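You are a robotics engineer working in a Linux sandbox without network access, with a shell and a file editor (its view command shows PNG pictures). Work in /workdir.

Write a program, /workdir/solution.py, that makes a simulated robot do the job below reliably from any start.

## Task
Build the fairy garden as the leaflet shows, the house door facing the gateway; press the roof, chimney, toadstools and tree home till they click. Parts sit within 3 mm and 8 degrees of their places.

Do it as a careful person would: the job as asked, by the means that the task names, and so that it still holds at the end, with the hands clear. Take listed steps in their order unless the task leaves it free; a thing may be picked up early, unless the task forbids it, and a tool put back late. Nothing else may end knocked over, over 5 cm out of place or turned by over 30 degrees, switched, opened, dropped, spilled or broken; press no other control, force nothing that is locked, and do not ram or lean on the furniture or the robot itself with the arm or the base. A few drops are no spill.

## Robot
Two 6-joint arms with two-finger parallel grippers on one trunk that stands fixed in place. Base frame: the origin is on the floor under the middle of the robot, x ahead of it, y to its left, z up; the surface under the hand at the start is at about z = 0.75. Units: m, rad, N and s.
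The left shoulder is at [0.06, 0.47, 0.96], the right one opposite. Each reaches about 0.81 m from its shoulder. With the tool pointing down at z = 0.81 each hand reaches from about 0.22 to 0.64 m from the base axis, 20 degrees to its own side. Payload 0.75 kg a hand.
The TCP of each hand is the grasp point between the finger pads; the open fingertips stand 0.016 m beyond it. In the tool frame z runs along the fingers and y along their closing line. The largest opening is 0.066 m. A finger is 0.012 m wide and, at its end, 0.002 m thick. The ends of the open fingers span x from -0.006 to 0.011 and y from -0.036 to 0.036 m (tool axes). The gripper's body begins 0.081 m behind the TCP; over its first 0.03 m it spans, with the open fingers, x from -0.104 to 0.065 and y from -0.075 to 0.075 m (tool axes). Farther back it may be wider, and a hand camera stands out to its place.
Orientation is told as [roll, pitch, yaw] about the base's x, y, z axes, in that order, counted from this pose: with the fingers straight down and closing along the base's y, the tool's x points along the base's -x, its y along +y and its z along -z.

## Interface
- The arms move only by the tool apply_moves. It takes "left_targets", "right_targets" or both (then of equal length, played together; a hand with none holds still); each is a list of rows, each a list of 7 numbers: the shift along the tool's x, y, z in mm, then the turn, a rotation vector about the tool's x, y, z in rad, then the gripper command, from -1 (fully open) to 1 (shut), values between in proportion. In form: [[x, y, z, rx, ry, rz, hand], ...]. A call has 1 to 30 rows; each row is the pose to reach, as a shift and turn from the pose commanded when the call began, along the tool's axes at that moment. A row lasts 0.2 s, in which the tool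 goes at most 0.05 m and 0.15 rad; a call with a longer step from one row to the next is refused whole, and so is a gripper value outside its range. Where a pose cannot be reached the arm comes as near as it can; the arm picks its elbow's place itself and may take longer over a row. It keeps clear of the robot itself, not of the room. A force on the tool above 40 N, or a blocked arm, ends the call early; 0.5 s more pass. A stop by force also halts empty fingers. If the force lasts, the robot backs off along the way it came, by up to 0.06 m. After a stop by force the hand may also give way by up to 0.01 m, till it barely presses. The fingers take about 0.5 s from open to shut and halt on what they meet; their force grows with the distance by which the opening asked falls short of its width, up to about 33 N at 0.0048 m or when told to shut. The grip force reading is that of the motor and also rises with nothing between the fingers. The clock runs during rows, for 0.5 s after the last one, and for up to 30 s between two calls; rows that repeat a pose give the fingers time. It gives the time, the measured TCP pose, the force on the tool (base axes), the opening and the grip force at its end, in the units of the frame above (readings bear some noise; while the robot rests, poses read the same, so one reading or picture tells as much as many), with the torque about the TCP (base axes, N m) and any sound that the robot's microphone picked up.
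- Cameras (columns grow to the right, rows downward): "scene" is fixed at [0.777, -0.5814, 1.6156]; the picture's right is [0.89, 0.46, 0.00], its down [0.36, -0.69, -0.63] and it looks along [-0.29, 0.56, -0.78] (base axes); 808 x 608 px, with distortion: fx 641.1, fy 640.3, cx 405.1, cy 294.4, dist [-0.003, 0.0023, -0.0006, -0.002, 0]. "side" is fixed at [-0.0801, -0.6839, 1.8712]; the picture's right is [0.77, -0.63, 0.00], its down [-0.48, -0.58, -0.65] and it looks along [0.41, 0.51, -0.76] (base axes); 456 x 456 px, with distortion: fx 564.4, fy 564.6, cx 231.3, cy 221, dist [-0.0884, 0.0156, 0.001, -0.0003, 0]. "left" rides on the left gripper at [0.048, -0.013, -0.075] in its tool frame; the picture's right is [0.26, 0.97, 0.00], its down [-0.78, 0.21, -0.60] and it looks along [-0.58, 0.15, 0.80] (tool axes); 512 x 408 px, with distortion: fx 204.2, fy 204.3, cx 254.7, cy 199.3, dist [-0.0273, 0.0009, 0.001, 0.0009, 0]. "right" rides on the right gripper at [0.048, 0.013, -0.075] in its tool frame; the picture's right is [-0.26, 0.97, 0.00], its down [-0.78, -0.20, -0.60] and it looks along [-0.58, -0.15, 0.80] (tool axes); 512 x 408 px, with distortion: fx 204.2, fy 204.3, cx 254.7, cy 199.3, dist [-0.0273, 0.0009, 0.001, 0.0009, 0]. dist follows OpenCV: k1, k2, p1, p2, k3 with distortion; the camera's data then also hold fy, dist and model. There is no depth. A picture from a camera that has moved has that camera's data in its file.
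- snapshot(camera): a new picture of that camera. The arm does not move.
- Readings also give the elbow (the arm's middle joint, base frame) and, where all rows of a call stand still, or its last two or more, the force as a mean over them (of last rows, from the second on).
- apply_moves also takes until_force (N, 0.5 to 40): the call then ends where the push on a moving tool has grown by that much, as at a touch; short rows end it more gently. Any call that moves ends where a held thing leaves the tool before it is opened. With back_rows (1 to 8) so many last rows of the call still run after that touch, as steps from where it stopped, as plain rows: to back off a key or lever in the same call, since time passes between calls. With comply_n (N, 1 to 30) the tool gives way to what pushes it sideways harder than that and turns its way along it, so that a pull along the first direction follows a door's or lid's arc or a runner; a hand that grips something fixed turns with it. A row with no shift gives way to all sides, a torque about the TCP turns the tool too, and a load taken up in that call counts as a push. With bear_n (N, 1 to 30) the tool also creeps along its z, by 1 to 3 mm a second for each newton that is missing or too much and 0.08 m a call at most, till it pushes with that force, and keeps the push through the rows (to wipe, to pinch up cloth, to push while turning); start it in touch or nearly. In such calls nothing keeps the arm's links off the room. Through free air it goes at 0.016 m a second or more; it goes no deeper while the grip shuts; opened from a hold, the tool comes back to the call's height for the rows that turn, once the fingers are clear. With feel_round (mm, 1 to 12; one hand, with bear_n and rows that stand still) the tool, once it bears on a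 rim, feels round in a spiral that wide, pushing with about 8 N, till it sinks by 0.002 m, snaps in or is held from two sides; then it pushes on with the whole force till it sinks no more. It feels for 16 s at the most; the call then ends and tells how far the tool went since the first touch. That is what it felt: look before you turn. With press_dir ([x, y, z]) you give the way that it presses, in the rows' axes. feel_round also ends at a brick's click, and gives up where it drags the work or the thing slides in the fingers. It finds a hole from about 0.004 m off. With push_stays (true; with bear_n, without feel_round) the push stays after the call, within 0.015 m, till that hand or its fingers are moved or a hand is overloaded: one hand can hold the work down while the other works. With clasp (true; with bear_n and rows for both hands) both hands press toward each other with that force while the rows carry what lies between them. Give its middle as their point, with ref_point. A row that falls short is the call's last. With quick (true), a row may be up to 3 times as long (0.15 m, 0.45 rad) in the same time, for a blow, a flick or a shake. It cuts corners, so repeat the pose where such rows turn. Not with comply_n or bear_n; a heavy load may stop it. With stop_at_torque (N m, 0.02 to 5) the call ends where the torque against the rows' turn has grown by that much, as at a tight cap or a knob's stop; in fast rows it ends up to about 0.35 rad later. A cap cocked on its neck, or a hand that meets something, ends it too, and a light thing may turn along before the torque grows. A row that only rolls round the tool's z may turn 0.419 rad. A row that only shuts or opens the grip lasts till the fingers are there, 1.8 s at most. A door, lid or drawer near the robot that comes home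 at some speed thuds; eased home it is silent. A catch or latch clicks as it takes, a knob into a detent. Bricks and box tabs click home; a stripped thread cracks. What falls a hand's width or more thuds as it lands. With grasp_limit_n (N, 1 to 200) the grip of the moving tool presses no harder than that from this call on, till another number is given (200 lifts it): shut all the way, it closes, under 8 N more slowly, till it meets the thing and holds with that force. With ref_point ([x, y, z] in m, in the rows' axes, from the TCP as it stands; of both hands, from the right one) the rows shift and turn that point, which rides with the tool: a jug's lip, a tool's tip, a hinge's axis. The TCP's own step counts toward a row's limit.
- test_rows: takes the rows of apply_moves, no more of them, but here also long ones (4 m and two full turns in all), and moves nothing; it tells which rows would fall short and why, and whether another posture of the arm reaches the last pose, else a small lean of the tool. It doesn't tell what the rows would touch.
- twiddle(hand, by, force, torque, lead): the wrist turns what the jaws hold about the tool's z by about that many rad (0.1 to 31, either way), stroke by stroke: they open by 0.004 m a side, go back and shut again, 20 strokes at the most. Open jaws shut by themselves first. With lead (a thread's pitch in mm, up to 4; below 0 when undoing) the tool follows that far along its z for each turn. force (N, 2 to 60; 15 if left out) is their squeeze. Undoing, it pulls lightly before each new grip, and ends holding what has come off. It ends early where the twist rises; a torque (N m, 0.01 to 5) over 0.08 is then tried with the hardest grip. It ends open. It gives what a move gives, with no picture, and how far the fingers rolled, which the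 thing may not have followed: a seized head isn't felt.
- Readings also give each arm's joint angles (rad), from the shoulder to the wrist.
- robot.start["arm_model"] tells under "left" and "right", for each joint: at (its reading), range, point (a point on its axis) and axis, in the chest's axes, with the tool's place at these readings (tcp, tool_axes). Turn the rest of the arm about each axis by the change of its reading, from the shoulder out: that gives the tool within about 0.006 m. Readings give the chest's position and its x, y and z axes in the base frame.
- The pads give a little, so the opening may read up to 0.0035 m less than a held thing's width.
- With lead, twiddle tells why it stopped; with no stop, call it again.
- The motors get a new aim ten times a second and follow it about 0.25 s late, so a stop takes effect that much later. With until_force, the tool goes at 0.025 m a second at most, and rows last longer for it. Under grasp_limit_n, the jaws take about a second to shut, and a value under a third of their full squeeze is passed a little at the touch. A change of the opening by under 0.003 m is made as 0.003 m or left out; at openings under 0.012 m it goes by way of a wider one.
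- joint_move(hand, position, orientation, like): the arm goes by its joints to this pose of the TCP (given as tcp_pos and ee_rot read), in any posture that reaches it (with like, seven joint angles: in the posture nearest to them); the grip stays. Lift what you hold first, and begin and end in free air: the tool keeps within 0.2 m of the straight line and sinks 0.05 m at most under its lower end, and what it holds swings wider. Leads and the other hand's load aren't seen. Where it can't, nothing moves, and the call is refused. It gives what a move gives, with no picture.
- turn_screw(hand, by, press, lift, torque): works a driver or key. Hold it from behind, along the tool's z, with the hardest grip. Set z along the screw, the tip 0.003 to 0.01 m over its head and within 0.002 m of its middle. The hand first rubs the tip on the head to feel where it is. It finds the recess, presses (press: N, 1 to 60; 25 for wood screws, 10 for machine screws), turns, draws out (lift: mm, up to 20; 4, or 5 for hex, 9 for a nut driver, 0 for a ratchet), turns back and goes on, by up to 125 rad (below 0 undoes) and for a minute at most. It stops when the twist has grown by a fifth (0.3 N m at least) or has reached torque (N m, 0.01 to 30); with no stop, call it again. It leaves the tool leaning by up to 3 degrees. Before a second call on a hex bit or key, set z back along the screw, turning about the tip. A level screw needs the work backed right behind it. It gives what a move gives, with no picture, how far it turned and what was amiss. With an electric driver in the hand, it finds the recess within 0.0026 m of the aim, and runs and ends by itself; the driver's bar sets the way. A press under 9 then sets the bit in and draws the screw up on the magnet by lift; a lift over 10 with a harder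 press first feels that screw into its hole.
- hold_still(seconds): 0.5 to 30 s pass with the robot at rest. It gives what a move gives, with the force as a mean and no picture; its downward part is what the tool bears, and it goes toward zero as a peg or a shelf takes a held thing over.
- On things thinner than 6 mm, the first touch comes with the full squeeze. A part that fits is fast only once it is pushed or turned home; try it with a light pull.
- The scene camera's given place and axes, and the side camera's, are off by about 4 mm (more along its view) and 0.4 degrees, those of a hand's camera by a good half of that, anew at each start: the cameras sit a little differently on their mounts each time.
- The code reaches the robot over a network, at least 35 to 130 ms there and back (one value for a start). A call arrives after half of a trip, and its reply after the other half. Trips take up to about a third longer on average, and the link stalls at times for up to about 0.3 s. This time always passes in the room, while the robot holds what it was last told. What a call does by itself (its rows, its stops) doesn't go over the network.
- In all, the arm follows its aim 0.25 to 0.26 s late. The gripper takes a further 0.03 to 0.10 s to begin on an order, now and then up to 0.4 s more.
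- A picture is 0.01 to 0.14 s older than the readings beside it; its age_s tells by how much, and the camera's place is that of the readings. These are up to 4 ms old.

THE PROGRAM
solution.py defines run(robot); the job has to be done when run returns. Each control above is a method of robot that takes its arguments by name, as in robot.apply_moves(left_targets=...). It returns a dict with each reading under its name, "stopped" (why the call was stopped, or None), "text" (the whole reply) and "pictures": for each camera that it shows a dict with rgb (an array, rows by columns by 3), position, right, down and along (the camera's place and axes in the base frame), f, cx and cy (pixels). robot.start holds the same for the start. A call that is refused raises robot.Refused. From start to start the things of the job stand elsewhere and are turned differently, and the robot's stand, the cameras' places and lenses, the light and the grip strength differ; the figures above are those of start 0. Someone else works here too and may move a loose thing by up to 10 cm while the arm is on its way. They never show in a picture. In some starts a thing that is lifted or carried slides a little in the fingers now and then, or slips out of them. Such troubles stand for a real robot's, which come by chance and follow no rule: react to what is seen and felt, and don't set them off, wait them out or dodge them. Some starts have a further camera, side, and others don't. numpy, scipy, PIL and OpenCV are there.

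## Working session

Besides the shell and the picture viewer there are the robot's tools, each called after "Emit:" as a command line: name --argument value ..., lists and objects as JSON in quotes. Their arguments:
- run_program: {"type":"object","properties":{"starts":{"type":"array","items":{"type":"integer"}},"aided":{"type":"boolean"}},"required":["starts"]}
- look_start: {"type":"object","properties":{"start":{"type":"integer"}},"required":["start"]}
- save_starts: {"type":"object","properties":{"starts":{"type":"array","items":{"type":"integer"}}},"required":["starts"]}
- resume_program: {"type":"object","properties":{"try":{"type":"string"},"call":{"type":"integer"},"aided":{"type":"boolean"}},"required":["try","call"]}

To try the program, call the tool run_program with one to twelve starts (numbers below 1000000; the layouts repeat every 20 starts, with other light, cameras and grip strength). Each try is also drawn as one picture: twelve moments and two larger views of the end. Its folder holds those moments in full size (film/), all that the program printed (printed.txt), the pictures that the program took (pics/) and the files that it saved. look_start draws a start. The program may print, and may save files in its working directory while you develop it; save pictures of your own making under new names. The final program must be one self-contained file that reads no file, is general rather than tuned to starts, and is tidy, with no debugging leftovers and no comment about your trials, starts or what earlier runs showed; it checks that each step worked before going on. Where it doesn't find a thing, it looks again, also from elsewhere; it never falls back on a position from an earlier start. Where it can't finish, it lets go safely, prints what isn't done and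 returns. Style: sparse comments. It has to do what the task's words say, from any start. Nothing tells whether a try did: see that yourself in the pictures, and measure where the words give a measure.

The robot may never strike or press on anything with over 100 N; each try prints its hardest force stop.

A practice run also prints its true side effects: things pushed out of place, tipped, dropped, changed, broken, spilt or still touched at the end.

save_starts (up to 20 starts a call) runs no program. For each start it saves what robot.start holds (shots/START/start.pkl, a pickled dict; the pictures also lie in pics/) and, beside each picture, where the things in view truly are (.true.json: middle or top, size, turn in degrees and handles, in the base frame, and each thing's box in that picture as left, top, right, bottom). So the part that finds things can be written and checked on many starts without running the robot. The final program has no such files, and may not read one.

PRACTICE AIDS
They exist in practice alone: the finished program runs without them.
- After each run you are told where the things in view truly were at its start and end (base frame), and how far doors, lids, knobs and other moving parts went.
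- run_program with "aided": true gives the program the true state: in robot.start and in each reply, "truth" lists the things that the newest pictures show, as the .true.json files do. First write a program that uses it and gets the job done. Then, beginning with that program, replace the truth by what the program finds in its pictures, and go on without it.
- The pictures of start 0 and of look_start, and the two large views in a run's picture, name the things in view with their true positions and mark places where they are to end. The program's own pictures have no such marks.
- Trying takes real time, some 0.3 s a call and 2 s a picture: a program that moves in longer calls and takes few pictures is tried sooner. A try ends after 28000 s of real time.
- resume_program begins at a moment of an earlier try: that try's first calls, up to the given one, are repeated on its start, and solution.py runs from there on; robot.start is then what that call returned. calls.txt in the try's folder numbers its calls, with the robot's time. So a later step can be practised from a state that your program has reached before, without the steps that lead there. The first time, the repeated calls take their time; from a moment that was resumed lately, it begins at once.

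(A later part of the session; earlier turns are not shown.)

Emit:
run_program --starts '[145,146,147,148,149,150,151,152,153,154,155,156]' --aided true

```text
start 145: the program ran to its end; ended at 1408 s after 985 calls; force stops 0; side effects: none; picture: runs/037_start145/film.png
truly, at the start (base frame, m): garden saucer middle [0.545, 0.09, 0.767], turned -90.0 degrees; pot house middle [0.715, -0.307, 0.777], turned -48.0 degrees; round stepping stone middle [0.383, -0.226, 0.758], turned -165.0 degrees; square stepping stone middle [0.492, -0.107, 0.758], turned -6.0 degrees; three-sided stepping stone middle [0.512, -0.238, 0.758], turned 20.0 degrees; little flower pot middle [0.584, -0.175, 0.769], turned -87.0 degrees; fence panel middle [0.424, 0.398, 0.78], turned -79.0 degrees; fence panel middle [0.468, 0.407, 0.78], turned -79.0 degrees; fence panel middle [0.513, 0.415, 0.78], turned -79.0 degrees; garden gateway middle [0.557, 0.423, 0.798], turned -79.0 degrees; house roof middle [0.662, -0.2, 0.768], turned -161.0 degrees; chimney middle [0.392, 0.459, 0.757], turned 124.0 degrees; tall stalk middle [0.368, 0.023, 0.757], turned 55.0 degrees; red toadstool cap middle [0.554, -0.103, 0.76], turned -68.0 degrees; short stalk middle [0.486, 0.242, 0.757], turned 146.0 degrees; orange toadstool cap middle [0.423, -0.131, 0.759], turned -52.0 degrees
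truly, at the end (base frame, m): garden saucer middle [0.358, 0.02, 0.767], turned -93.0 degrees; pot house middle [0.417, 0.043, 0.798], turned -90.0 degrees; round stepping stone middle [0.36, 0.045, 0.779], turned -62.0 degrees; square stepping stone middle [0.325, 0.043, 0.779], turned -93.0 degrees; three-sided stepping stone middle [0.295, 0.022, 0.779], turned -93.0 degrees; little flower pot middle [0.328, -0.024, 0.79], turned 45.0 degrees; fence panel middle [0.279, -0.044, 0.79], turned -51.0 degrees; fence panel middle [0.33, -0.077, 0.79], turned -16.0 degrees; fence panel middle [0.293, 0.099, 0.79], turned -141.0 degrees; garden gateway middle [0.261, 0.022, 0.808], turned -93.0 degrees; house roof middle [0.417, 0.043, 0.837], turned -100.0 degrees; chimney middle [0.417, 0.043, 0.861], turned 2.0 degrees; tall stalk middle [0.426, -0.025, 0.799], turned -75.0 degrees; red toadstool cap middle [0.426, -0.025, 0.83], turned 5.0 degrees; short stalk middle [0.386, -0.063, 0.79], turned 162.0 degrees; orange toadstool cap middle [0.386, -0.063, 0.811], turned 5.0 degrees

start 146: the program ran to its end; ended at 1230 s after 845 calls; force stops 0; side effects: none; picture: runs/037_start146/film.png
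truly, at the start (base frame, m): garden saucer middle [0.541, 0.053, 0.767], turned -92.0 degrees; pot house middle [0.621, -0.237, 0.777], turned -85.0 degrees; round stepping stone middle [0.735, -0.29, 0.758], turned 21.0 degrees; square stepping stone middle [0.426, -0.228, 0.758], turned 105.0 degrees; three-sided stepping stone middle [0.397, -0.137, 0.758], turned -64.0 degrees; little flower pot middle [0.334, -0.068, 0.769], turned -14.0 degrees; fence panel middle [0.392, 0.347, 0.78], turned -88.0 degrees; fence panel middle [0.437, 0.348, 0.78], turned -88.0 degrees; fence panel middle [0.482, 0.35, 0.78], turned -88.0 degrees; garden gateway middle [0.527, 0.351, 0.798], turned -88.0 degrees; house roof middle [0.648, -0.131, 0.773], turned 135.0 degrees; chimney middle [0.691, 0.277, 0.756], turned -68.0 degrees; tall stalk middle [0.5, 0.435, 0.757], turned -34.0 degrees; red toadstool cap middle [0.411, -0.321, 0.76], turned 135.0 degrees; short stalk middle [0.345, 0.084, 0.757], turned -33.0 degrees; orange toadstool cap middle [0.515, -0.26, 0.759], turned 77.0 degrees
truly, at the end (base frame, m): garden saucer middle [0.352, 0.018, 0.767], turned -92.0 degrees; pot house middle [0.411, 0.04, 0.798], turned -88.0 degrees; round stepping stone middle [0.354, 0.043, 0.779], turned 109.0 degrees; square stepping stone middle [0.318, 0.041, 0.779], turned -92.0 degrees; three-sided stepping stone middle [0.283, 0.024, 0.779], turned 28.0 degrees; little flower pot middle [0.323, -0.027, 0.79], turned 138.0 degrees; fence panel middle [0.274, -0.046, 0.79], turned -50.0 degrees; fence panel middle [0.325, -0.079, 0.79], turned -15.0 degrees; fence panel middle [0.287, 0.095, 0.79], turned -140.0 degrees; garden gateway middle [0.255, 0.02, 0.808],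 turned -92.0 degrees; house roof middle [0.411, 0.04, 0.837], turned 52.0 degrees; chimney middle [0.411, 0.04, 0.861], turned 46.0 degrees; tall stalk middle [0.42, -0.027, 0.799], turned 179.0 degrees; red toadstool cap middle [0.42, -0.027, 0.83], turned -106.0 degrees; short stalk middle [0.38, -0.065, 0.79], turned 148.0 degrees; orange toadstool cap middle [0.38, -0.065, 0.811], turned 135.0 degrees

start 147: the program ran to its end; ended at 1429 s after 970 calls; force stops 0; side effects: none; picture: runs/037_start147/film.png
truly, at the start (base frame, m): garden saucer middle [0.556, 0.056, 0.767], turned -91.0 degrees; pot house middle [0.73, -0.238, 0.777], turned -10.0 degrees; round stepping stone middle [0.343, -0.174, 0.758], turned -155.0 degrees; square stepping stone middle [0.427, -0.115, 0.758], turned -125.0 degrees; three-sided stepping stone middle [0.341, -0.024, 0.758], turned -78.0 degrees; little flower pot middle [0.273, -0.043, 0.769], turned 77.0 degrees; fence panel middle [0.468, 0.336, 0.78], turned -93.0 degrees; fence panel middle [0.513, 0.334, 0.78], turned -93.0 degrees; fence panel middle [0.558, 0.331, 0.78], turned -93.0 degrees; garden gateway middle [0.603, 0.329, 0.798], turned -93.0 degrees; house roof middle [0.537, -0.226, 0.777], turned -60.0 degrees; chimney middle [0.469, 0.433, 0.756], turned 54.0 degrees; tall stalk middle [0.343, 0.144, 0.757], turned -73.0 degrees; red toadstool cap middle [0.338, -0.297, 0.76], turned -15.0 degrees; short stalk middle [0.376, 0.25, 0.757], turned -174.0 degrees; orange toadstool cap middle [0.641, -0.282, 0.759], turned 38.0 degrees
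truly, at the end (base frame, m): garden saucer middle [0.353, 0.037, 0.767], turned -95.0 degrees; pot house middle [0.413, 0.057, 0.798], turned -93.0 degrees; round stepping stone middle [0.358, 0.061, 0.779], turned 124.0 degrees; square stepping stone middle [0.321, 0.061, 0.779], turned 85.0 degrees; three-sided stepping stone middle [0.286, 0.046, 0.779], turned 25.0 degrees; little flower pot middle [0.322, -0.007, 0.79], turned -92.0 degrees; fence panel middle [0.273, -0.024, 0.79], turned -52.0 degrees; fence panel middle [0.322, -0.059, 0.79], turned -18.0 degrees; fence panel middle [0.293, 0.117, 0.79], turned 37.0 degrees; garden gateway middle [0.257, 0.043, 0.808], turned -95.0 degrees; house roof middle [0.413, 0.057, 0.837], turned 43.0 degrees; chimney middle [0.413, 0.057, 0.861], turned -168.0 degrees; tall stalk middle [0.419, -0.012, 0.799], turned 115.0 degrees; red toadstool cap middle [0.419, -0.012, 0.83], turned -80.0 degrees; short stalk middle [0.378, -0.048, 0.79], turned 148.0 degrees; orange toadstool cap middle [0.378, -0.048, 0.811], turned 18.0 degrees

start 148: the program ran to its end; ended at 1095 s after 803 calls; force stops 0; side effects: garden tree is still touched; picture: runs/037_start148/film.png
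truly, at the start (base frame, m): garden saucer middle [0.545, 0.09, 0.767], turned -90.0 degrees; pot house middle [0.567, -0.245, 0.777], turned 136.0 degrees; round stepping stone middle [0.353, -0.082, 0.758], turned -157.0 degrees; square stepping stone middle [0.463, -0.314, 0.758], turned -70.0 degrees; three-sided stepping stone middle [0.451, -0.104, 0.758], turned 13.0 degrees; little flower pot middle [0.344, -0.156, 0.769], turned -83.0 degrees; fence panel middle [0.49, 0.39, 0.78], turned -93.0 degrees; fence panel middle [0.535, 0.388, 0.78], turned -93.0 degrees; fence panel middle [0.58, 0.385, 0.78], turned -93.0 degrees; garden gateway middle [0.625, 0.383, 0.798], turned -93.0 degrees; house roof middle [0.545, -0.116, 0.768], turned -101.0 degrees; chimney middle [0.397, 0.086, 0.756], turned 112.0 degrees; tall stalk middle [0.394, 0.154, 0.757], turned -41.0 degrees; red toadstool cap middle [0.433, -0.242, 0.76], turned 40.0 degrees; short stalk middle [0.424, 0.253, 0.757], turned 2.0 degrees; orange toadstool cap middle [0.679, -0.301, 0.759], turned -139.0 degrees
truly, at the end (base frame, m): garden saucer middle [0.347, 0.029, 0.767], turned -91.0 degrees; pot house middle [0.406, 0.052, 0.798], turned -88.0 degrees; round stepping stone middle [0.349, 0.053, 0.779], turned -53.0 degrees; square stepping stone middle [0.313, 0.051, 0.779], turned 89.0 degrees; three-sided stepping stone middle [0.285, 0.029, 0.779], turned -91.0 degrees; little flower pot middle [0.319, -0.016, 0.79], turned -9.0 degrees; fence panel middle [0.49, 0.39, 0.78], turned -93.0 degrees; fence panel middle [0.535, 0.388, 0.78], turned -93.0 degrees; fence panel middle [0.58, 0.385, 0.78], turned -93.0 degrees; garden gateway middle [0.625, 0.383, 0.798], turned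 -93.0 degrees; house roof middle [0.406, 0.052, 0.837], turned -84.0 degrees; chimney middle [0.406, 0.052, 0.861], turned 63.0 degrees; tall stalk middle [0.416, -0.015, 0.799], turned -151.0 degrees; red toadstool cap middle [0.416, -0.015, 0.83], turned 8.0 degrees; short stalk middle [0.377, -0.054, 0.79], turned 179.0 degrees; orange toadstool cap middle [0.377, -0.054, 0.811], turned -156.0 degrees

start 149: the program ran to its end; ended at 1493 s after 1083 calls; force stops 1, the hardest at 40 N; side effects: none; picture: runs/037_start149/film.png
truly, at the start (base frame, m): garden saucer middle [0.555, 0.026, 0.767], turned -90.0 degrees; pot house middle [0.475, -0.407, 0.777], turned 87.0 degrees; round stepping stone middle [0.267, -0.169, 0.758], turned -149.0 degrees; square stepping stone middle [0.562, -0.258, 0.758], turned -145.0 degrees; three-sided stepping stone middle [0.345, -0.067, 0.758], turned 52.0 degrees; little flower pot middle [0.509, -0.313, 0.769], turned 21.0 degrees; fence panel middle [0.439, 0.357, 0.78], turned -93.0 degrees; fence panel middle [0.484, 0.354, 0.78], turned -93.0 degrees; fence panel middle [0.529, 0.352, 0.78], turned -93.0 degrees; garden gateway middle [0.574, 0.35, 0.798], turned -93.0 degrees; house roof middle [0.658, -0.161, 0.772], turned 85.0 degrees; chimney middle [0.365, 0.284, 0.756], turned -109.0 degrees; tall stalk middle [0.45, 0.412, 0.757], turned 77.0 degrees; red toadstool cap middle [0.477, -0.145, 0.76], turned -120.0 degrees; short stalk middle [0.607, 0.205, 0.757], turned 140.0 degrees; orange toadstool cap middle [0.383, 0.054, 0.759], turned -55.0 degrees
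truly, at the end (base frame, m): garden saucer middle [0.363, 0.026, 0.767], turned -89.0 degrees; pot house middle [0.422, 0.052, 0.798], turned -87.0 degrees; round stepping stone middle [0.365, 0.051, 0.779], turned 129.0 degrees; square stepping stone middle [0.328, 0.048, 0.779], turned -89.0 degrees; three-sided stepping stone middle [0.295, 0.029, 0.779], turned 31.0 degrees; little flower pot middle [0.337, -0.019, 0.79], turned -115.0 degrees; fence panel middle [0.289, -0.043, 0.79], turned -47.0 degrees; fence panel middle [0.343, -0.073, 0.79], turned -13.0 degrees; fence panel middle [0.294, 0.1, 0.79], turned -137.0 degrees; garden gateway middle [0.266, 0.022, 0.808], turned -89.0 degrees; house roof middle [0.422, 0.052, 0.837], turned 85.0 degrees; chimney middle [0.422, 0.052, 0.861], turned -151.0 degrees; tall stalk middle [0.434, -0.015, 0.799], turned -179.0 degrees; red toadstool cap middle [0.434, -0.015, 0.83], turned -43.0 degrees; short stalk middle [0.397, -0.055, 0.79], turned 121.0 degrees; orange toadstool cap middle [0.397, -0.055, 0.811], turned -100.0 degrees

start 150: the program ran to its end; ended at 1391 s after 950 calls; force stops 1, the hardest at 40 N; side effects: none; picture: runs/037_start150/film.png
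truly, at the start (base frame, m): garden saucer middle [0.564, 0.023, 0.767], turned -93.0 degrees; pot house middle [0.635, -0.303, 0.777], turned 112.0 degrees; round stepping stone middle [0.288, -0.291, 0.758], turned -33.0 degrees; square stepping stone middle [0.291, -0.103, 0.758], turned -109.0 degrees; three-sided stepping stone middle [0.292, -0.036, 0.758], turned -74.0 degrees; little flower pot middle [0.435, -0.152, 0.769], turned 19.0 degrees; fence panel middle [0.45, 0.34, 0.78], turned -90.0 degrees; fence panel middle [0.495, 0.34, 0.78], turned -90.0 degrees; fence panel middle [0.54, 0.34, 0.78], turned -90.0 degrees; garden gateway middle [0.585, 0.34, 0.798], turned -90.0 degrees; house roof middle [0.554, -0.211, 0.768], turned -95.0 degrees; chimney middle [0.578, 0.445, 0.756], turned 171.0 degrees; tall stalk middle [0.345, 0.046, 0.757], turned 38.0 degrees; red toadstool cap middle [0.379, -0.241, 0.76], turned -179.0 degrees; short stalk middle [0.391, 0.354, 0.757], turned 27.0 degrees; orange toadstool cap middle [0.371, -0.05, 0.759], turned -6.0 degrees
truly, at the end (base frame, m): garden saucer middle [0.368, 0.036, 0.767], turned -92.0 degrees; pot house middle [0.427, 0.059, 0.798], turned -91.0 degrees; round stepping stone middle [0.371, 0.061, 0.779], turned 70.0 degrees; square stepping stone middle [0.335, 0.06, 0.779], turned -1.0 degrees; three-sided stepping stone middle [0.306, 0.039, 0.779], turned -92.0 degrees; little flower pot middle [0.339, -0.008, 0.79], turned 107.0 degrees; fence panel middle [0.291, -0.029, 0.79], turned -50.0 degrees; fence panel middle [0.342, -0.062, 0.79], turned -15.0 degrees; fence panel middle [0.303, 0.114, 0.79], turned -140.0 degrees; garden gateway middle [0.271, 0.038, 0.808], turned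 -92.0 degrees; house roof middle [0.427, 0.059, 0.837], turned -111.0 degrees; chimney middle [0.427, 0.059, 0.861], turned -135.0 degrees; tall stalk middle [0.437, -0.008, 0.799], turned -46.0 degrees; red toadstool cap middle [0.437, -0.008, 0.83], turned -76.0 degrees; short stalk middle [0.398, -0.047, 0.79], turned 162.0 degrees; orange toadstool cap middle [0.398, -0.047, 0.811], turned -10.0 degrees

start 151: the program ran to its end; ended at 1312 s after 914 calls; force stops 0; side effects: none; picture: runs/037_start151/film.png
truly, at the start (base frame, m): garden saucer middle [0.578, 0.073, 0.767], turned -91.0 degrees; pot house middle [0.711, -0.194, 0.777], turned -171.0 degrees; round stepping stone middle [0.476, -0.379, 0.758], turned 25.0 degrees; square stepping stone middle [0.537, -0.259, 0.758], turned -145.0 degrees; three-sided stepping stone middle [0.36, -0.175, 0.758], turned -69.0 degrees; little flower pot middle [0.426, -0.102, 0.769], turned 86.0 degrees; fence panel middle [0.498, 0.42, 0.78], turned -94.0 degrees; fence panel middle [0.543, 0.417, 0.78], turned -94.0 degrees; fence panel middle [0.588, 0.414, 0.78], turned -94.0 degrees; garden gateway middle [0.633, 0.411, 0.798], turned -94.0 degrees; house roof middle [0.692, -0.305, 0.768], turned -45.0 degrees; chimney middle [0.509, 0.232, 0.756], turned -109.0 degrees; tall stalk middle [0.396, 0.317, 0.757], turned -31.0 degrees; red toadstool cap middle [0.485, -0.116, 0.76], turned -176.0 degrees; short stalk middle [0.398, 0.164, 0.757], turned 32.0 degrees; orange toadstool cap middle [0.59, -0.14, 0.759], turned -34.0 degrees
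truly, at the end (base frame, m): garden saucer middle [0.35, 0.042, 0.767], turned -89.0 degrees; pot house middle [0.407, 0.069, 0.798], turned -87.0 degrees; round stepping stone middle [0.352, 0.067, 0.779], turned 146.0 degrees; square stepping stone middle [0.315, 0.064, 0.779], turned -89.0 degrees; three-sided stepping stone middle [0.282, 0.045, 0.779], turned 31.0 degrees; little flower pot middle [0.324, -0.002, 0.79], turned 70.0 degrees; fence panel middle [0.275, -0.026, 0.79], turned 133.0 degrees; fence panel middle [0.328, -0.057, 0.79], turned -12.0 degrees; fence panel middle [0.281, 0.117, 0.79], turned 43.0 degrees; garden gateway middle [0.253, 0.039, 0.808], turned -89.0 degrees; house roof middle [0.407, 0.069, 0.837], turned 1.0 degrees; chimney middle [0.407, 0.069, 0.861], turned -163.0 degrees; tall stalk middle [0.42, 0.001, 0.799], turned -148.0 degrees; red toadstool cap middle [0.42, 0.001, 0.83], turned -160.0 degrees; short stalk middle [0.383, -0.039, 0.79], turned 154.0 degrees; orange toadstool cap middle [0.383, -0.039, 0.811], turned 24.0 degrees

start 152: the program ran to its end; ended at 1329 s after 922 calls; force stops 0; side effects: none; picture: runs/037_start152/film.png
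truly, at the start (base frame, m): garden saucer middle [0.55, 0.023, 0.767], turned -88.0 degrees; pot house middle [0.501, -0.2, 0.777], turned -68.0 degrees; round stepping stone middle [0.579, -0.191, 0.758], turned 133.0 degrees; square stepping stone middle [0.362, 0.133, 0.758], turned -141.0 degrees; three-sided stepping stone middle [0.356, -0.226, 0.758], turned 153.0 degrees; little flower pot middle [0.473, -0.399, 0.769], turned 37.0 degrees; fence panel middle [0.424, 0.387, 0.78], turned -100.0 degrees; fence panel middle [0.468, 0.38, 0.78], turned -100.0 degrees; fence panel middle [0.512, 0.372, 0.78], turned -100.0 degrees; garden gateway middle [0.557, 0.364, 0.798], turned -100.0 degrees; house roof middle [0.639, -0.287, 0.768], turned -109.0 degrees; chimney middle [0.379, 0.188, 0.756], turned 180.0 degrees; tall stalk middle [0.623, 0.425, 0.757], turned 109.0 degrees; red toadstool cap middle [0.319, -0.006, 0.76], turned 135.0 degrees; short stalk middle [0.559, 0.208, 0.757], turned -97.0 degrees; orange toadstool cap middle [0.518, -0.317, 0.759], turned -130.0 degrees
truly, at the end (base frame, m): garden saucer middle [0.347, 0.02, 0.767], turned -89.0 degrees; pot house middle [0.406, 0.046, 0.798], turned -85.0 degrees; round stepping stone middle [0.349, 0.045, 0.779], turned 165.0 degrees; square stepping stone middle [0.313, 0.041, 0.779], turned 1.0 degrees; three-sided stepping stone middle [0.279, 0.021, 0.779], turned 32.0 degrees; little flower pot middle [0.321, -0.026, 0.79], turned 129.0 degrees; fence panel middle [0.274, -0.05, 0.79], turned -47.0 degrees; fence panel middle [0.327, -0.079, 0.79], turned -12.0 degrees; fence panel middle [0.278, 0.094, 0.79], turned 44.0 degrees; garden gateway middle [0.25, 0.016, 0.808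], turned -89.0 degrees; house roof middle [0.406, 0.046, 0.837], turned -74.0 degrees; chimney middle [0.406, 0.046, 0.861], turned 168.0 degrees; tall stalk middle [0.418, -0.021, 0.799], turned 122.0 degrees; red toadstool cap middle [0.418, -0.021, 0.83], turned 63.0 degrees; short stalk middle [0.381, -0.061, 0.79], turned -85.0 degrees; orange toadstool cap middle [0.381, -0.061, 0.811], turned -8.0 degrees

start 153: the program ran to its end; ended at 1470 s after 994 calls; force stops 0; side effects: none; picture: runs/037_start153/film.png
truly, at the start (base frame, m): garden saucer middle [0.553, 0.147, 0.767], turned -91.0 degrees; pot house middle [0.314, 0.059, 0.777], turned -17.0 degrees; round stepping stone middle [0.678, -0.274, 0.758], turned 84.0 degrees; square stepping stone middle [0.505, -0.017, 0.758], turned -14.0 degrees; three-sided stepping stone middle [0.393, 0.044, 0.758], turned -87.0 degrees; little flower pot middle [0.429, -0.057, 0.769], turned -151.0 degrees; fence panel middle [0.466, 0.422, 0.78], turned -89.0 degrees; fence panel middle [0.511, 0.422, 0.78], turned -89.0 degrees; fence panel middle [0.556, 0.423, 0.78], turned -89.0 degrees; garden gateway middle [0.601, 0.424, 0.798], turned -89.0 degrees; house roof middle [0.628, -0.189, 0.768], turned 62.0 degrees; chimney middle [0.372, 0.241, 0.756], turned 103.0 degrees; tall stalk middle [0.358, 0.284, 0.757], turned -105.0 degrees; red toadstool cap middle [0.446, -0.199, 0.76], turned 81.0 degrees; short stalk middle [0.394, 0.484, 0.757], turned -123.0 degrees; orange toadstool cap middle [0.289, -0.093, 0.759], turned 96.0 degrees
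truly, at the end (base frame, m): garden saucer middle [0.359, 0.055, 0.767], turned -89.0 degrees; pot house middle [0.417, 0.082, 0.798], turned -87.0 degrees; round stepping stone middle [0.361, 0.08, 0.779], turned 145.0 degrees; square stepping stone middle [0.325, 0.077, 0.779], turned -89.0 degrees; three-sided stepping stone middle [0.292, 0.051, 0.779], turned 151.0 degrees; little flower pot middle [0.332, 0.01, 0.79], turned -62.0 degrees; fence panel middle [0.285, -0.013, 0.79], turned -47.0 degrees; fence panel middle [0.338, -0.043, 0.79], turned -13.0 degrees; fence panel middle [0.291, 0.129, 0.79], turned 43.0 degrees; garden gateway middle [0.262, 0.052, 0.808], turned -89.0 degrees; house roof middle [0.417, 0.082, 0.837], turned 126.0 degrees; chimney middle [0.417, 0.082, 0.861], turned -148.0 degrees; tall stalk middle [0.43, 0.014, 0.799], turned -154.0 degrees; red toadstool cap middle [0.43, 0.014, 0.83], turned 52.0 degrees; short stalk middle [0.392, -0.027, 0.79], turned 180.0 degrees; orange toadstool cap middle [0.392, -0.027, 0.811], turned 22.0 degrees

start 154: the program ran to its end; ended at 1272 s after 897 calls; force stops 0; side effects: none; picture: runs/037_start154/film.png
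truly, at the start (base frame, m): garden saucer middle [0.545, 0.04, 0.767], turned -90.0 degrees; pot house middle [0.355, -0.259, 0.777], turned -101.0 degrees; round stepping stone middle [0.388, -0.007, 0.758], turned 14.0 degrees; square stepping stone middle [0.348, -0.051, 0.758], turned -168.0 degrees; three-sided stepping stone middle [0.312, -0.137, 0.758], turned 86.0 degrees; little flower pot middle [0.626, -0.265, 0.769], turned 13.0 degrees; fence panel middle [0.45, 0.34, 0.78], turned -90.0 degrees; fence panel middle [0.495, 0.34, 0.78], turned -90.0 degrees; fence panel middle [0.54, 0.34, 0.78], turned -90.0 degrees; garden gateway middle [0.585, 0.34, 0.798], turned -90.0 degrees; house roof middle [0.718, -0.214, 0.768], turned 29.0 degrees; chimney middle [0.392, 0.229, 0.756], turned 98.0 degrees; tall stalk middle [0.493, 0.2, 0.757], turned 25.0 degrees; red toadstool cap middle [0.53, -0.435, 0.76], turned 86.0 degrees; short stalk middle [0.469, 0.417, 0.757], turned 108.0 degrees; orange toadstool cap middle [0.57, -0.156, 0.759], turned 95.0 degrees
truly, at the end (base frame, m): garden saucer middle [0.362, 0.013, 0.767], turned -91.0 degrees; pot house middle [0.42, 0.038, 0.798], turned -89.0 degrees; round stepping stone middle [0.364, 0.038, 0.779], turned 88.0 degrees; square stepping stone middle [0.329, 0.036, 0.779], turned 89.0 degrees; three-sided stepping stone middle [0.293, 0.017, 0.779], turned 29.0 degrees; little flower pot middle [0.335, -0.031, 0.79], turned 101.0 degrees; fence panel middle [0.286, -0.054, 0.79], turned -49.0 degrees; fence panel middle [0.338, -0.084, 0.79], turned -14.0 degrees; fence panel middle [0.295, 0.09, 0.79], turned -139.0 degrees; garden gateway middle [0.265, 0.013, 0.808], turned -91.0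 degrees; house roof middle [0.42, 0.038, 0.837], turned 27.0 degrees; chimney middle [0.42, 0.038, 0.861], turned 49.0 degrees; tall stalk middle [0.431, -0.029, 0.799], turned -162.0 degrees; red toadstool cap middle [0.431, -0.029, 0.83], turned -81.0 degrees; short stalk middle [0.393, -0.069, 0.79], turned 150.0 degrees; orange toadstool cap middle [0.393, -0.069, 0.811], turned 153.0 degrees

start 155: the program ran to its end; ended at 1447 s after 1053 calls; force stops 0; side effects: none; picture: runs/037_start155/film.png
truly, at the start (base frame, m): garden saucer middle [0.545, 0.04, 0.767], turned -90.0 degrees; pot house middle [0.735, -0.254, 0.777], turned 81.0 degrees; round stepping stone middle [0.485, -0.361, 0.758], turned -107.0 degrees; square stepping stone middle [0.317, -0.206, 0.758], turned 37.0 degrees; three-sided stepping stone middle [0.554, -0.148, 0.758], turned -75.0 degrees; little flower pot middle [0.395, -0.206, 0.769], turned -145.0 degrees; fence panel middle [0.45, 0.34, 0.78], turned -90.0 degrees; fence panel middle [0.495, 0.34, 0.78], turned -90.0 degrees; fence panel middle [0.54, 0.34, 0.78], turned -90.0 degrees; garden gateway middle [0.585, 0.34, 0.798], turned -90.0 degrees; house roof middle [0.286, -0.068, 0.768], turned -65.0 degrees; chimney middle [0.696, 0.266, 0.756], turned -34.0 degrees; tall stalk middle [0.493, 0.19, 0.757], turned -161.0 degrees; red toadstool cap middle [0.593, -0.322, 0.76], turned -75.0 degrees; short stalk middle [0.46, 0.405, 0.757], turned 150.0 degrees; orange toadstool cap middle [0.518, -0.279, 0.759], turned 58.0 degrees
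truly, at the end (base frame, m): garden saucer middle [0.352, 0.008, 0.767], turned -88.0 degrees; pot house middle [0.41, 0.036, 0.798], turned -85.0 degrees; round stepping stone middle [0.353, 0.033, 0.779], turned -149.0 degrees; square stepping stone middle [0.317, 0.028, 0.779], turned 2.0 degrees; three-sided stepping stone middle [0.29, 0.005, 0.779], turned -88.0 degrees; little flower pot middle [0.327, -0.037, 0.79], turned 8.0 degrees; fence panel middle [0.28, -0.062, 0.79], turned -45.0 degrees; fence panel middle [0.334, -0.091, 0.79], turned -11.0 degrees; fence panel middle [0.281, 0.08, 0.79], turned -136.0 degrees; garden gateway middle [0.256, 0.003, 0.808], turned -88.0 degrees; house roof middle [0.41, 0.036, 0.837], turned 83.0 degrees; chimney middle [0.41, 0.036, 0.861], turned -144.0 degrees; tall stalk middle [0.424, -0.031, 0.799], turned -160.0 degrees; red toadstool cap middle [0.424, -0.031, 0.83], turned -43.0 degrees; short stalk middle [0.388, -0.072, 0.79], turned -149.0 degrees; orange toadstool cap middle [0.388, -0.072, 0.811], turned -16.0 degrees

start 156: the program ran to its end; ended at 1513 s after 1014 calls; force stops 0; side effects: none; picture: runs/037_start156/film.png
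truly, at the start (base frame, m): garden saucer middle [0.594, 0.067, 0.767], turned -88.0 degrees; pot house middle [0.33, -0.045, 0.777], turned 112.0 degrees; round stepping stone middle [0.632, -0.156, 0.758], turned -131.0 degrees; square stepping stone middle [0.465, -0.118, 0.758], turned -6.0 degrees; three-sided stepping stone middle [0.627, -0.219, 0.758], turned -166.0 degrees; little flower pot middle [0.762, -0.222, 0.769], turned 93.0 degrees; fence panel middle [0.379, 0.401, 0.78], turned -109.0 degrees; fence panel middle [0.422, 0.386, 0.78], turned -109.0 degrees; fence panel middle [0.464, 0.372, 0.78], turned -109.0 degrees; garden gateway middle [0.507, 0.357, 0.798], turned -109.0 degrees; house roof middle [0.54, -0.121, 0.768], turned -112.0 degrees; chimney middle [0.414, 0.015, 0.756], turned 114.0 degrees; tall stalk middle [0.407, 0.058, 0.757], turned 131.0 degrees; red toadstool cap middle [0.401, -0.295, 0.76], turned 62.0 degrees; short stalk middle [0.412, 0.183, 0.757], turned 34.0 degrees; orange toadstool cap middle [0.653, -0.304, 0.759], turned 178.0 degrees
truly, at the end (base frame, m): garden saucer middle [0.368, 0.013, 0.767], turned -90.0 degrees; pot house middle [0.427, 0.038, 0.798], turned -88.0 degrees; round stepping stone middle [0.37, 0.037, 0.779], turned 126.0 degrees; square stepping stone middle [0.334, 0.035, 0.779], turned -90.0 degrees; three-sided stepping stone middle [0.3, 0.009, 0.779], turned 150.0 degrees; little flower pot middle [0.341, -0.033, 0.79], turned 34.0 degrees; fence panel middle [0.293, -0.054, 0.79], turned -48.0 degrees; fence panel middle [0.345, -0.086, 0.79], turned 167.0 degrees; fence panel middle [0.301, 0.088, 0.79], turned -138.0 degrees; garden gateway middle [0.272, 0.011,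 0.808], turned -90.0 degrees; house roof middle [0.427, 0.038, 0.837], turned -79.0 degrees; chimney middle [0.427, 0.038, 0.861], turned -86.0 degrees; tall stalk middle [0.438, -0.029, 0.799], turned 164.0 degrees; red toadstool cap middle [0.438, -0.029, 0.83], turned 3.0 degrees; short stalk middle [0.4, -0.069, 0.79], turned -151.0 degrees; orange toadstool cap middle [0.4, -0.069, 0.811], turned -107.0 degrees
```

```bash
cd /workdir && python dev/sm.py 037 2>&1 | cut -c1-420; tail -32 runs/037_start148/dev.txt | cut -c1-200; cat runs/037_start148/printed.txt
```

```text
037_start145 begin 0 p, round 2, house 2, chimney 5, tall stalk 3, short stalk 5 p, fence 1 2,   | OK | clock 1407.80 cpu 147 MB 323
037_start146 begin 0 pp, tall stalk 2, short stalk p, red cap 2,   | OK | clock 1229.80 cpu 111 MB 322
037_start147 begin 0 ppp, square 3, house  <323 stopped in row 18 (right hand): held th>, roof !!, tall stalk 2  <510 tall stalk isn't between fingers>p, tree !!,   | OK | clock 1429.20 cpu 155 MB 322
037_start148 begin 0 ppp, chimney 2, tree 0 p <654 a move fell short> <656 a move fell short> <658 a move fell short> <660 a move fell short>, fence 1 0  <662 a move fell short> <664 a move fell short> <666 a move fell short> <668 a move fell short>, fence 2 0  <670 a move fell short> <672 a move fell short> <674 a move fell short> <676 a move fell short>, fence 3 0  <678 a move fell short> <680 a move fell short> <6
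037_start149 begin 0 pp, tri 3, house 2  <287 house isn't between fingers>, roof 2  <402 stopped in row 2 (right hand): held thi>!! <431 stopped in row 3 (left hand): force on >!!!!!, tall stalk 3 p, short stalk p, orange cap 2, pot a, tree p,   | OK | clock 1492.80 cpu 123 MB 404
037_start150 begin 0 ppp, house 3, chimney 2, short stalk  <496 stopped in row 1 (left hand): force on >, tree p <737 tree has turned in fingers>p,   | OK | clock 1391.20 cpu 128 MB 406
037_start151 begin 0 pp, round 2, square 2, house 2, tall stalk p, red cap 2, tree  <676 tree isn't between fingers>p,   | OK | clock 1311.80 cpu 109 MB 322
037_start152 begin 0 pp <88 saucer isn't where it was>, house 2, tall stalk 2 p, short stalk 3 p, orange cap a, fence 1 2,   | OK | clock 1328.50 cpu 97 MB 324
037_start153 begin 0 pppp, house  <321 house has moved>, tall stalk 2, short stalk p, red cap 2, orange cap 4, tree p, fence 1 3,   | OK | clock 1470.00 cpu 154 MB 322
037_start154 begin 0 pp, house 3, tall stalk p, short stalk p, tree p, fence 2 3,   | OK | clock 1271.40 cpu 105 MB 323
037_start155 begin 0 pp, house p, roof 3 aa <367 roof has slipped in fingers>p <399 stopped in row 5 (right hand): held thi>, chimney pp, tall stalk p, short stalk p, fence 1 3, fence 2 2,   | OK | clock 1446.60 cpu 121 MB 323
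037_start156 begin 0 pppp, round 2  <205 saucer isn't where it was>p, roof !!, short stalk 2, red cap 2, tree 2, fence 1 2, fence 2 2,   | OK | clock 1512.80 cpu 139 MB 323
 774 p132 MISHAP a move fell short
 776 p132    # left hand out of reach, approached as far as the arm can row 1 (row 1: the arm would meet the other arm; short by 0.017 m and 0.017 rad)
 776 p132 MISHAP a move fell short
 776 p132 ===== gateway clock 1070.10 cpu 79
 778 p132    # left hand out of reach, approached as far as the arm can row 1 (row 1: the arm would meet the other arm; short by 0.018 m and 0.017 rad)
 778 p132 MISHAP a move fell short
 780 p132    # left hand out of reach, approached as far as the arm can row 1 (row 1: the arm would meet the other arm; short by 0.018 m and 0.017 rad)
 780 p132 MISHAP a move fell short
 782 p132    # left hand out of reach, approached as far as the arm can row 1 (row 1: the arm would meet the other arm; short by 0.018 m and 0.017 rad)
 782 p132 MISHAP a move fell short
 784 p132    # left hand out of reach, approached as far as the arm can row 1 (row 1: the arm would meet the other arm; short by 0.018 m and 0.017 rad)
 784 p132 MISHAP a move fell short
 786 p132    # left hand out of reach, approached as far as the arm can row 1 (row 1: the arm would meet the other arm; short by 0.018 m and 0.017 rad)
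 786 p132 MISHAP a move fell short
 788 p132    # left hand out of reach, approached as far as the arm can row 1 (row 1: the arm would meet the other arm; short by 0.017 m and 0.017 rad)
 788 p132 MISHAP a move fell short
 790 p132    # left hand out of reach, approached as far as the arm can row 1 (row 1: the arm would meet the other arm; short by 0.018 m and 0.017 rad)
 790 p132 MISHAP a move fell short
 792 p132    # left hand out of reach, approached as far as the arm can row 1 (row 1: the arm would meet the other arm; short by 0.018 m and 0.017 rad)
 792 p132 MISHAP a move fell short
 794 p132    # left hand out of reach, approached as far as the arm can row 1 (row 1: the arm would meet the other arm; short by 0.018 m and 0.017 rad)
 794 p132 MISHAP a move fell short
 796 p132    # left hand out of reach, approached as far as the arm can row 1 (row 1: the arm would meet the other arm; short by 0.018 m and 0.017 rad)
 796 p132 MISHAP a move fell short
 798 p132    # left hand out of reach, approached as far as the arm can row 1 (row 1: the arm would meet the other arm; short by 0.018 m and 0.017 rad)
 798 p132 MISHAP a move fell short
 800 p132    # left hand out of reach, approached as far as the arm can row 1 (row 1: the arm would meet the other arm; short by 0.018 m and 0.017 rad)
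 800 p132 MISHAP a move fell short
 802 p132    # left hand out of reach, approached as far as the arm can row 1 (row 1: the arm would meet the other arm; short by 0.017 m and 0.017 rad)
 802 p132 MISHAP a move fell short
 803 p132 JUDGE BAD fence 1 [-431.  212.] dz -10 tilt 0 yaw -2; fence 2 [-462.  159.] dz -10 tilt 0 yaw -2; fence 3 [-288.  204.] dz -10 tilt 0 yaw -2; gateway [-361.  369.] dz -10 tilt 0 yaw -2 | und
 803 p132 END clock 1094.40 cpu 79 MB 323
```

```bash
cd /workdir && awk '$1>=625 && $1<=660' runs/037_start148/dev.txt | cut -c1-260; cat src/f_room.py | sed -n 1,72p; sed -n 186,222p src/f_room.py
```

```text
 630 p128 put tree [0.1 -1.5 0.2 1.3 -9.3 -2.3] [-5.1 1.6 24.5]
 635 p129 study tree 1.29/3 1.29/3 0.80/14
 635 p129 direct tree left 1.25 left 0.3 0.5 right inf 0.5
 637 p130   aim 0.50 [0.8 2.5 -0.8]
 648 p130 pick tree left tilt 29.40 off [-1.3 1.5 1.2 -6.9 -1.3 -1.2] width 11.20 12.00
 653 p132   regain 0.75 0.80 0.81 0.90 0.80 [11.3 -1.4 1.9 39.6 1024.5 13.5]
 653 p132   in hand 0.67 [-0.5 -0.2 -0.1 2.5 -13.8 -0.4] [0.0 0.0 0.0]
 654 p132    # left hand out of reach, approached as far as the arm can row 9 (row 9: the arm would meet the other arm; short by 0.001 m and 0.122 rad)
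 654 p132 MISHAP a move fell short
 656 p132    # left hand out of reach, approached as far as the arm can row 1 (row 1: the arm would meet the other arm; short by 0.018 m and 0.017 rad)
 656 p132 MISHAP a move fell short
 658 p132    # left hand out of reach, approached as far as the arm can row 1 (row 1: the arm would meet the other arm; short by 0.018 m and 0.017 rad)
 658 p132 MISHAP a move fell short
 660 p132    # left hand out of reach, approached as far as the arm can row 1 (row 1: the arm would meet the other arm; short by 0.019 m and 0.017 rad)
 660 p132 MISHAP a move fell short
 660 p132 ===== fence 1 clock 961.40 cpu 78


# ---------------------------------------------------------------- planning

ORIGIN, CELLS, MARGINS = np.array([0.0, -0.85]), (1000, 1600), np.array([1, 4, 9])
FURNITURE = [box((0, 0.183), (-0.85, 0.75), [TABLE + 0.085]), box((0, 1), (0.6, 0.75), [2]), box((0.88, 1), (-0.85, 0.75), [2])]
# joint, sign, where it begins to be awkward, where it gives out, the cost there
JOINT_LIMITS = np.array([(1, 1, 1.0, 1.21, 1.2), (2, -1, -1.0, -0.52, 1), (2, 1, 2.4, 2.75, 1), (3, 1, 1.2, 2.4, 1), (3, -1, 1.2, 2.4, 1),
                         (4, -1, -0.75, -0.15, 1.8), (4, -1, -0.33, -0.15, 14), (4, 1, 1.95, 2.14, 1), (5, 1, 1.7, 2.9, 1),
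                         (5, -1, 1.7, 2.9, 1)])
BLOCKED, BACK = 20.0, 0.04
PARKED = {hand: solve(hand, pointing([0.3, side * 0.36, 0.98], -side * 0.4, 0.1)) for hand, side in zip(HANDS, (1, -1))}


def strain(q):
    """How awkward a posture is, by the joints' limits and the wrist's nearness to the trunk; infinite where it can't be had."""
    joint, sign, soft, hard, worst = JOINT_LIMITS.T
    reach = UPPER * np.sin(q[..., 1:2] + BEND) + FORE * np.sin(q[..., 1:2] + q[..., 2:3])
    trunk = np.hypot(SHOULDER["left"][0] + reach * np.cos(q[..., :1]), SHOULDER["left"][1] - reach * np.sin(np.abs(q[..., :1])))
    share = np.concatenate([(q[..., joint.astype(int)] * sign - soft) / (hard - soft), (0.19 - trunk) / 0.055], -1)
    share = np.nan_to_num(share, nan=2)
    return np.sum(np.where(share < 1, np.r_[worst, 1] * np.maximum(share, 0) ** 2 + 50 * np.maximum(share - 0.9, 0), np.inf), -1)


def bulk(hand, q, opening, load=np.zeros((0, 3)), every=1):
    """Points over the forearm, the gripper and its load."""
    points, _, tool = links(hand, q)
    spine = points[..., 2:3, :] + np.linspace(0, 1, 8)[:, None] * (points[..., 3:4, :] - points[..., 2:3, :])
    return np.concatenate([place(tool, np.vstack([skin(opening)[::every], load])),
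                           *(spine + 0.033 * way for way in (X, -X, Y, -Y, -Z))], -2)


class Room:
    """Height maps in mm of convex solids, widened by each of the margins; and the tool's poses that have been tried."""

    def __init__(self, solids, tried=()):
        self.tried = np.reshape(tried, (-1, 4, 4))
        maps = [np.zeros(CELLS, np.int16) for _ in MARGINS]
        for solid in sorted([*solids, *FURNITURE], key=lambda points: points[:, 2].max()):
            hull = cv2.convexHull(np.round((solid[:, :2] - ORIGIN) / MM).astype(np.int32)[:, ::-1].copy())
            top = max(round((solid[:, 2].max() - TABLE) / MM), 0)
            for heights, margin in zip(maps, MARGINS):
                cv2.fillConvexPoly(heights, hull, top)
                cv2.polylines(heights, [hull], True, top, int(2 * margin))
        self.maps = cv2.merge(maps)

    def sunk(self, points):
        """How many mm the points lie under the surface, for each margin."""
        row, column = (np.clip((points[..., k] - ORIGIN[k]) / MM + 0.5, 0, CELLS[k] - 1).astype(int) for k in range(2))
        return self.maps[row, column] - ((points[..., 2:] - TABLE) / MM).astype(np.float32)

    def crowding(self, tools, openings):
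        care = np.clip(-SKIN[:, 2:] / 0.04, 0, 1) * MARGINS
        sunk = self.sunk(place(tools, skin(openings))) + care.astype(np.float32)
        tight, near, far = sunk.max(-2).T
        blocked = BLOCKED + tight + 0.2 * np.sum(sunk[..., 0] > 1, -1)
        return np.where(tight > 1, blocked, 0) + np.clip(near / 4, 0, 1) + 0.4 * np.clip(far / 4, 0, 1)

    def staleness(self, tools):
        """What was tried on the same spot and left the work undone is better done another way."""
        apart = np.sum((tools[:, None] - self.tried) ** 2 / np.array([0.2, 0.2, 0.2, 0.0003]), (2, 3))
        return 2.5 * np.exp(-apart).sum(1)


def opening_for(width):
    return np.minimum(width + 13 * MM, OPEN)


def backed(tools, by):
    return tools @ frame(pos=-by * Z)


    return costs[hand, best], HANDS[hand], tools[best], way


def raised(hand, q, by):
    """The tool that much higher, leaning outward as far as the reach demands."""
    _, axes, tool = links(hand, q)
    options = solve(hand, frame(about(axes[1], -np.arange(0, 0.7, 0.07)) @ tool[:3, :3], tool[:3, 3] + by * Z))
    able = options[strain(options) < max(1.5, strain(q) + 0.1)]
    return able[0] if len(able) else q - by / 0.5 * np.eye(6)[1]


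def route(arm, goal, room, neighbour, load):
    """Joint angles that lead up, across and down to the goal, as low as keeps clear of the room and the other arm.

    The risk, which comes first, sums by how many mm the margins are infringed along the way."""
    hand, best = arm.hand, (np.inf, None, None)
    ends, outward = np.array([arm.joints, goal]), np.eye(6)[0] * (0.3 if hand == "left" else -0.3)
    lowest = bulk(hand, ends, arm.width, load)[..., 2].min(-1) - TABLE
    for detour, height in product(range(4), (0, 0.05, 0.075, 0.1, 0.13, 0.17, 0.22)):
        up, down = (raised(hand, q, height - low) if height > low + 0.005 else q for q, low in zip(ends, lowest))
        stops = [ends[0], up, *([], [down + outward], [up + outward], [PARKED[hand]])[detour], down, goal]
        legs, risk = [], 0.0
        for k, (start, end) in enumerate(zip(stops, stops[1:])):
            if norm(end - start) > 1e-6:
                legs.append(arm.between(start, end))
                points = bulk(hand, np.linspace(start, end, 2 * len(legs[-1]) + 1)[1:], arm.width, load, 2)
                sunk = room.sunk(points).max(1)
                risk += np.clip(sunk[:, 2] + 15 if 0 < k < len(stops) - 2 else sunk[:, 0], 0, 20).sum()
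                near = np.maximum(0.028 - neighbour.query(points[:, ::3], distance_upper_bound=0.028)[0].min(1), 0)
                risk += np.sum((near / 0.003) ** 2)
        path = np.vstack(legs or [goal])
        best = min(best, (risk + 0.3 * len(path), risk, path), key=lambda option: option[0])
        if risk == 0:
            break
    return best[1:]
```

```bash
cd /workdir && python -c "
import cv2,glob,numpy as np
f=sorted(glob.glob('runs/037_start148/film/*.png')); print(f[-4:])
p=sorted(glob.glob('runs/037_start148/pics/*.png'),key=lambda f:int(f.split('/')[-1].split('_')[0])); print(p[-3:])
cv2.imwrite('v/a.png',np.hstack([cv2.resize(cv2.imread(x),(700,527)) for x in (p[-1],)]))"; cat dev/rec.py | head -50 | cut -c1-200
```

```text
['runs/037_start148/film/08_732s.png', 'runs/037_start148/film/09_859s.png', 'runs/037_start148/film/10_1006s.png', 'runs/037_start148/film/11_1095s.png']
['runs/037_start148/pics/702_left.png', 'runs/037_start148/pics/703_right.png', 'runs/037_start148/pics/856_scene.png']
from src import *
import src
def strip(r):
    r=dict(r); r['pictures']={c:{k:v for k,v in p.items() if k!='rgb'} for c,p in r.get('pictures',{}).items()}; return r
class Rec:
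    def __init__(s,robot): s.r=robot; s.start=robot.start; s.log=[]; s.last=robot.start; s.tag=''; s.extra={}; s.Refused=robot.Refused; s.truth=robot.start.get('truth'); s.known={}; s.base=0; s.keys=s
    def learn(s,r):
        if r.get('truth'):
            s.truth=r['truth']
    def __getattr__(s,name):
        def call(**k):
            r=getattr(s.r,name)(**k)
            if 'clock' in r: s.last=strip(r)
            s.learn(r)
            s.log.append(dict(name=name,k=k,r=strip(r),last=s.last,tag=s.tag))
            if r.get('stopped'): print(s.base+len(s.log),'STOP',r['stopped'])
            for key in r:
                if key not in s.keys and not any(w in key for w in ('truth','joints allow','taken','mean force','stopped in')): print('   #',s.base+len(s.log),key,r[key])
            return r
        return call
    def dump(s): pickle.dump((s.start,s.log),open('log.pkl','wb')); pickle.dump(s.extra,open('extra.pkl','wb'))
def okq(q): return (q[...,2]>0.45)&(q[...,2]<2.6)&(q[...,1]<1.2)&(q[...,4]>0.3)&(q[...,4]<2.1)&(np.abs(q[...,3])<2.0)&(np.abs(q[...,5])<2.8)
def look_pose(arm,point,dist,az,tilt,lean=0.25):
    M=pointing(np.zeros(3),az,tilt); ray=np.array([-np.sin(lean),0,np.cos(lean)])
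    return shifted(M,point-place(M,arm.mount[:3,3]+ray*dist)[...,0,:])
def snap(R,arm):
    p=R.snapshot(camera=arm.hand)['pictures'][arm.hand]; q=solve(arm.hand,camera_pose(p)@inverse(arm.mount)); v=View(p,arm.camera(q),arm.screens()[:2]); v.q=q; return v
def home(h): return pointing([0.3,0.36 if h=='left' else -0.36,0.98],-0.4 if h=='left' else 0.4,0.1)
def calib(R,arms,S,hands=HANDS,sg=None,views=((0.3,0,0.3,0.2),(0.26,0.9,0.5,0.2),(0.26,-0.9,0.5,0.2),(0.22,-0.4,0.3,0.45),(0.22,0.5,0.3,0.45),(0.32,0,0.55,0.3))):
    sg=sg or []; ep=len(S)-1
    for h in hands:
        a=arms[h]; a.bias=np.zeros(6); n=0; c=S[-1][:3,3]+[0,0,0.03]; az0=heading(c-SHOULDER[h])
        for d,az,tilt,lean in views:
            for extra in np.arange(0,0.6,0.05):
                M=look_pose(a,c+unit((SHOULDER[h]-c)*[1,1,0])*extra*0.2,d,az0+az,tilt+extra*0.3,lean)
                if okq(solve(h,M)) and M[2,3]>0.86: break
            else: continue
            a.swing(M); v=snap(R,a); f=seek(SAUCER,S[-1],camera_spread(v,S[-1],*((0.008,0.05) if n==0 else (0.004,0.015))),[v])
            if f.score>0.6 and f.count>60: n+=1; sg.append((h,v.q,ep,inverse(f.pose)@v.pose,sighting_weight(v,f))); S,r=calibrate(arms,sg,S)
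        a.go(shifted(a.pose,[0,0,0.02])); a.swing(home(h)); print(h,n,a.flaws*1000)
    return S,sg
def tru(R,name): return [t for t in R.truth if t['name']==name][0]
def tpose(t,z=TABLE): return frame(about(Z,np.radians(t['yaw'])),[*t['centre'][:2],z])
TRUE={'round stone':'round stepping stone','square stone':'square stepping stone','three-sided stone':'three-sided stepping stone','house':'pot house','roof':'house roof','chimney':'chimney','tall sta
SHEET=[]
def watch_seek(R):
    old=src.seek
    def seek(shape,start,basis,views,others=(),**k):
        f=old(shape,start,basis,views,others,**k)
        for v in views[:3]:
```

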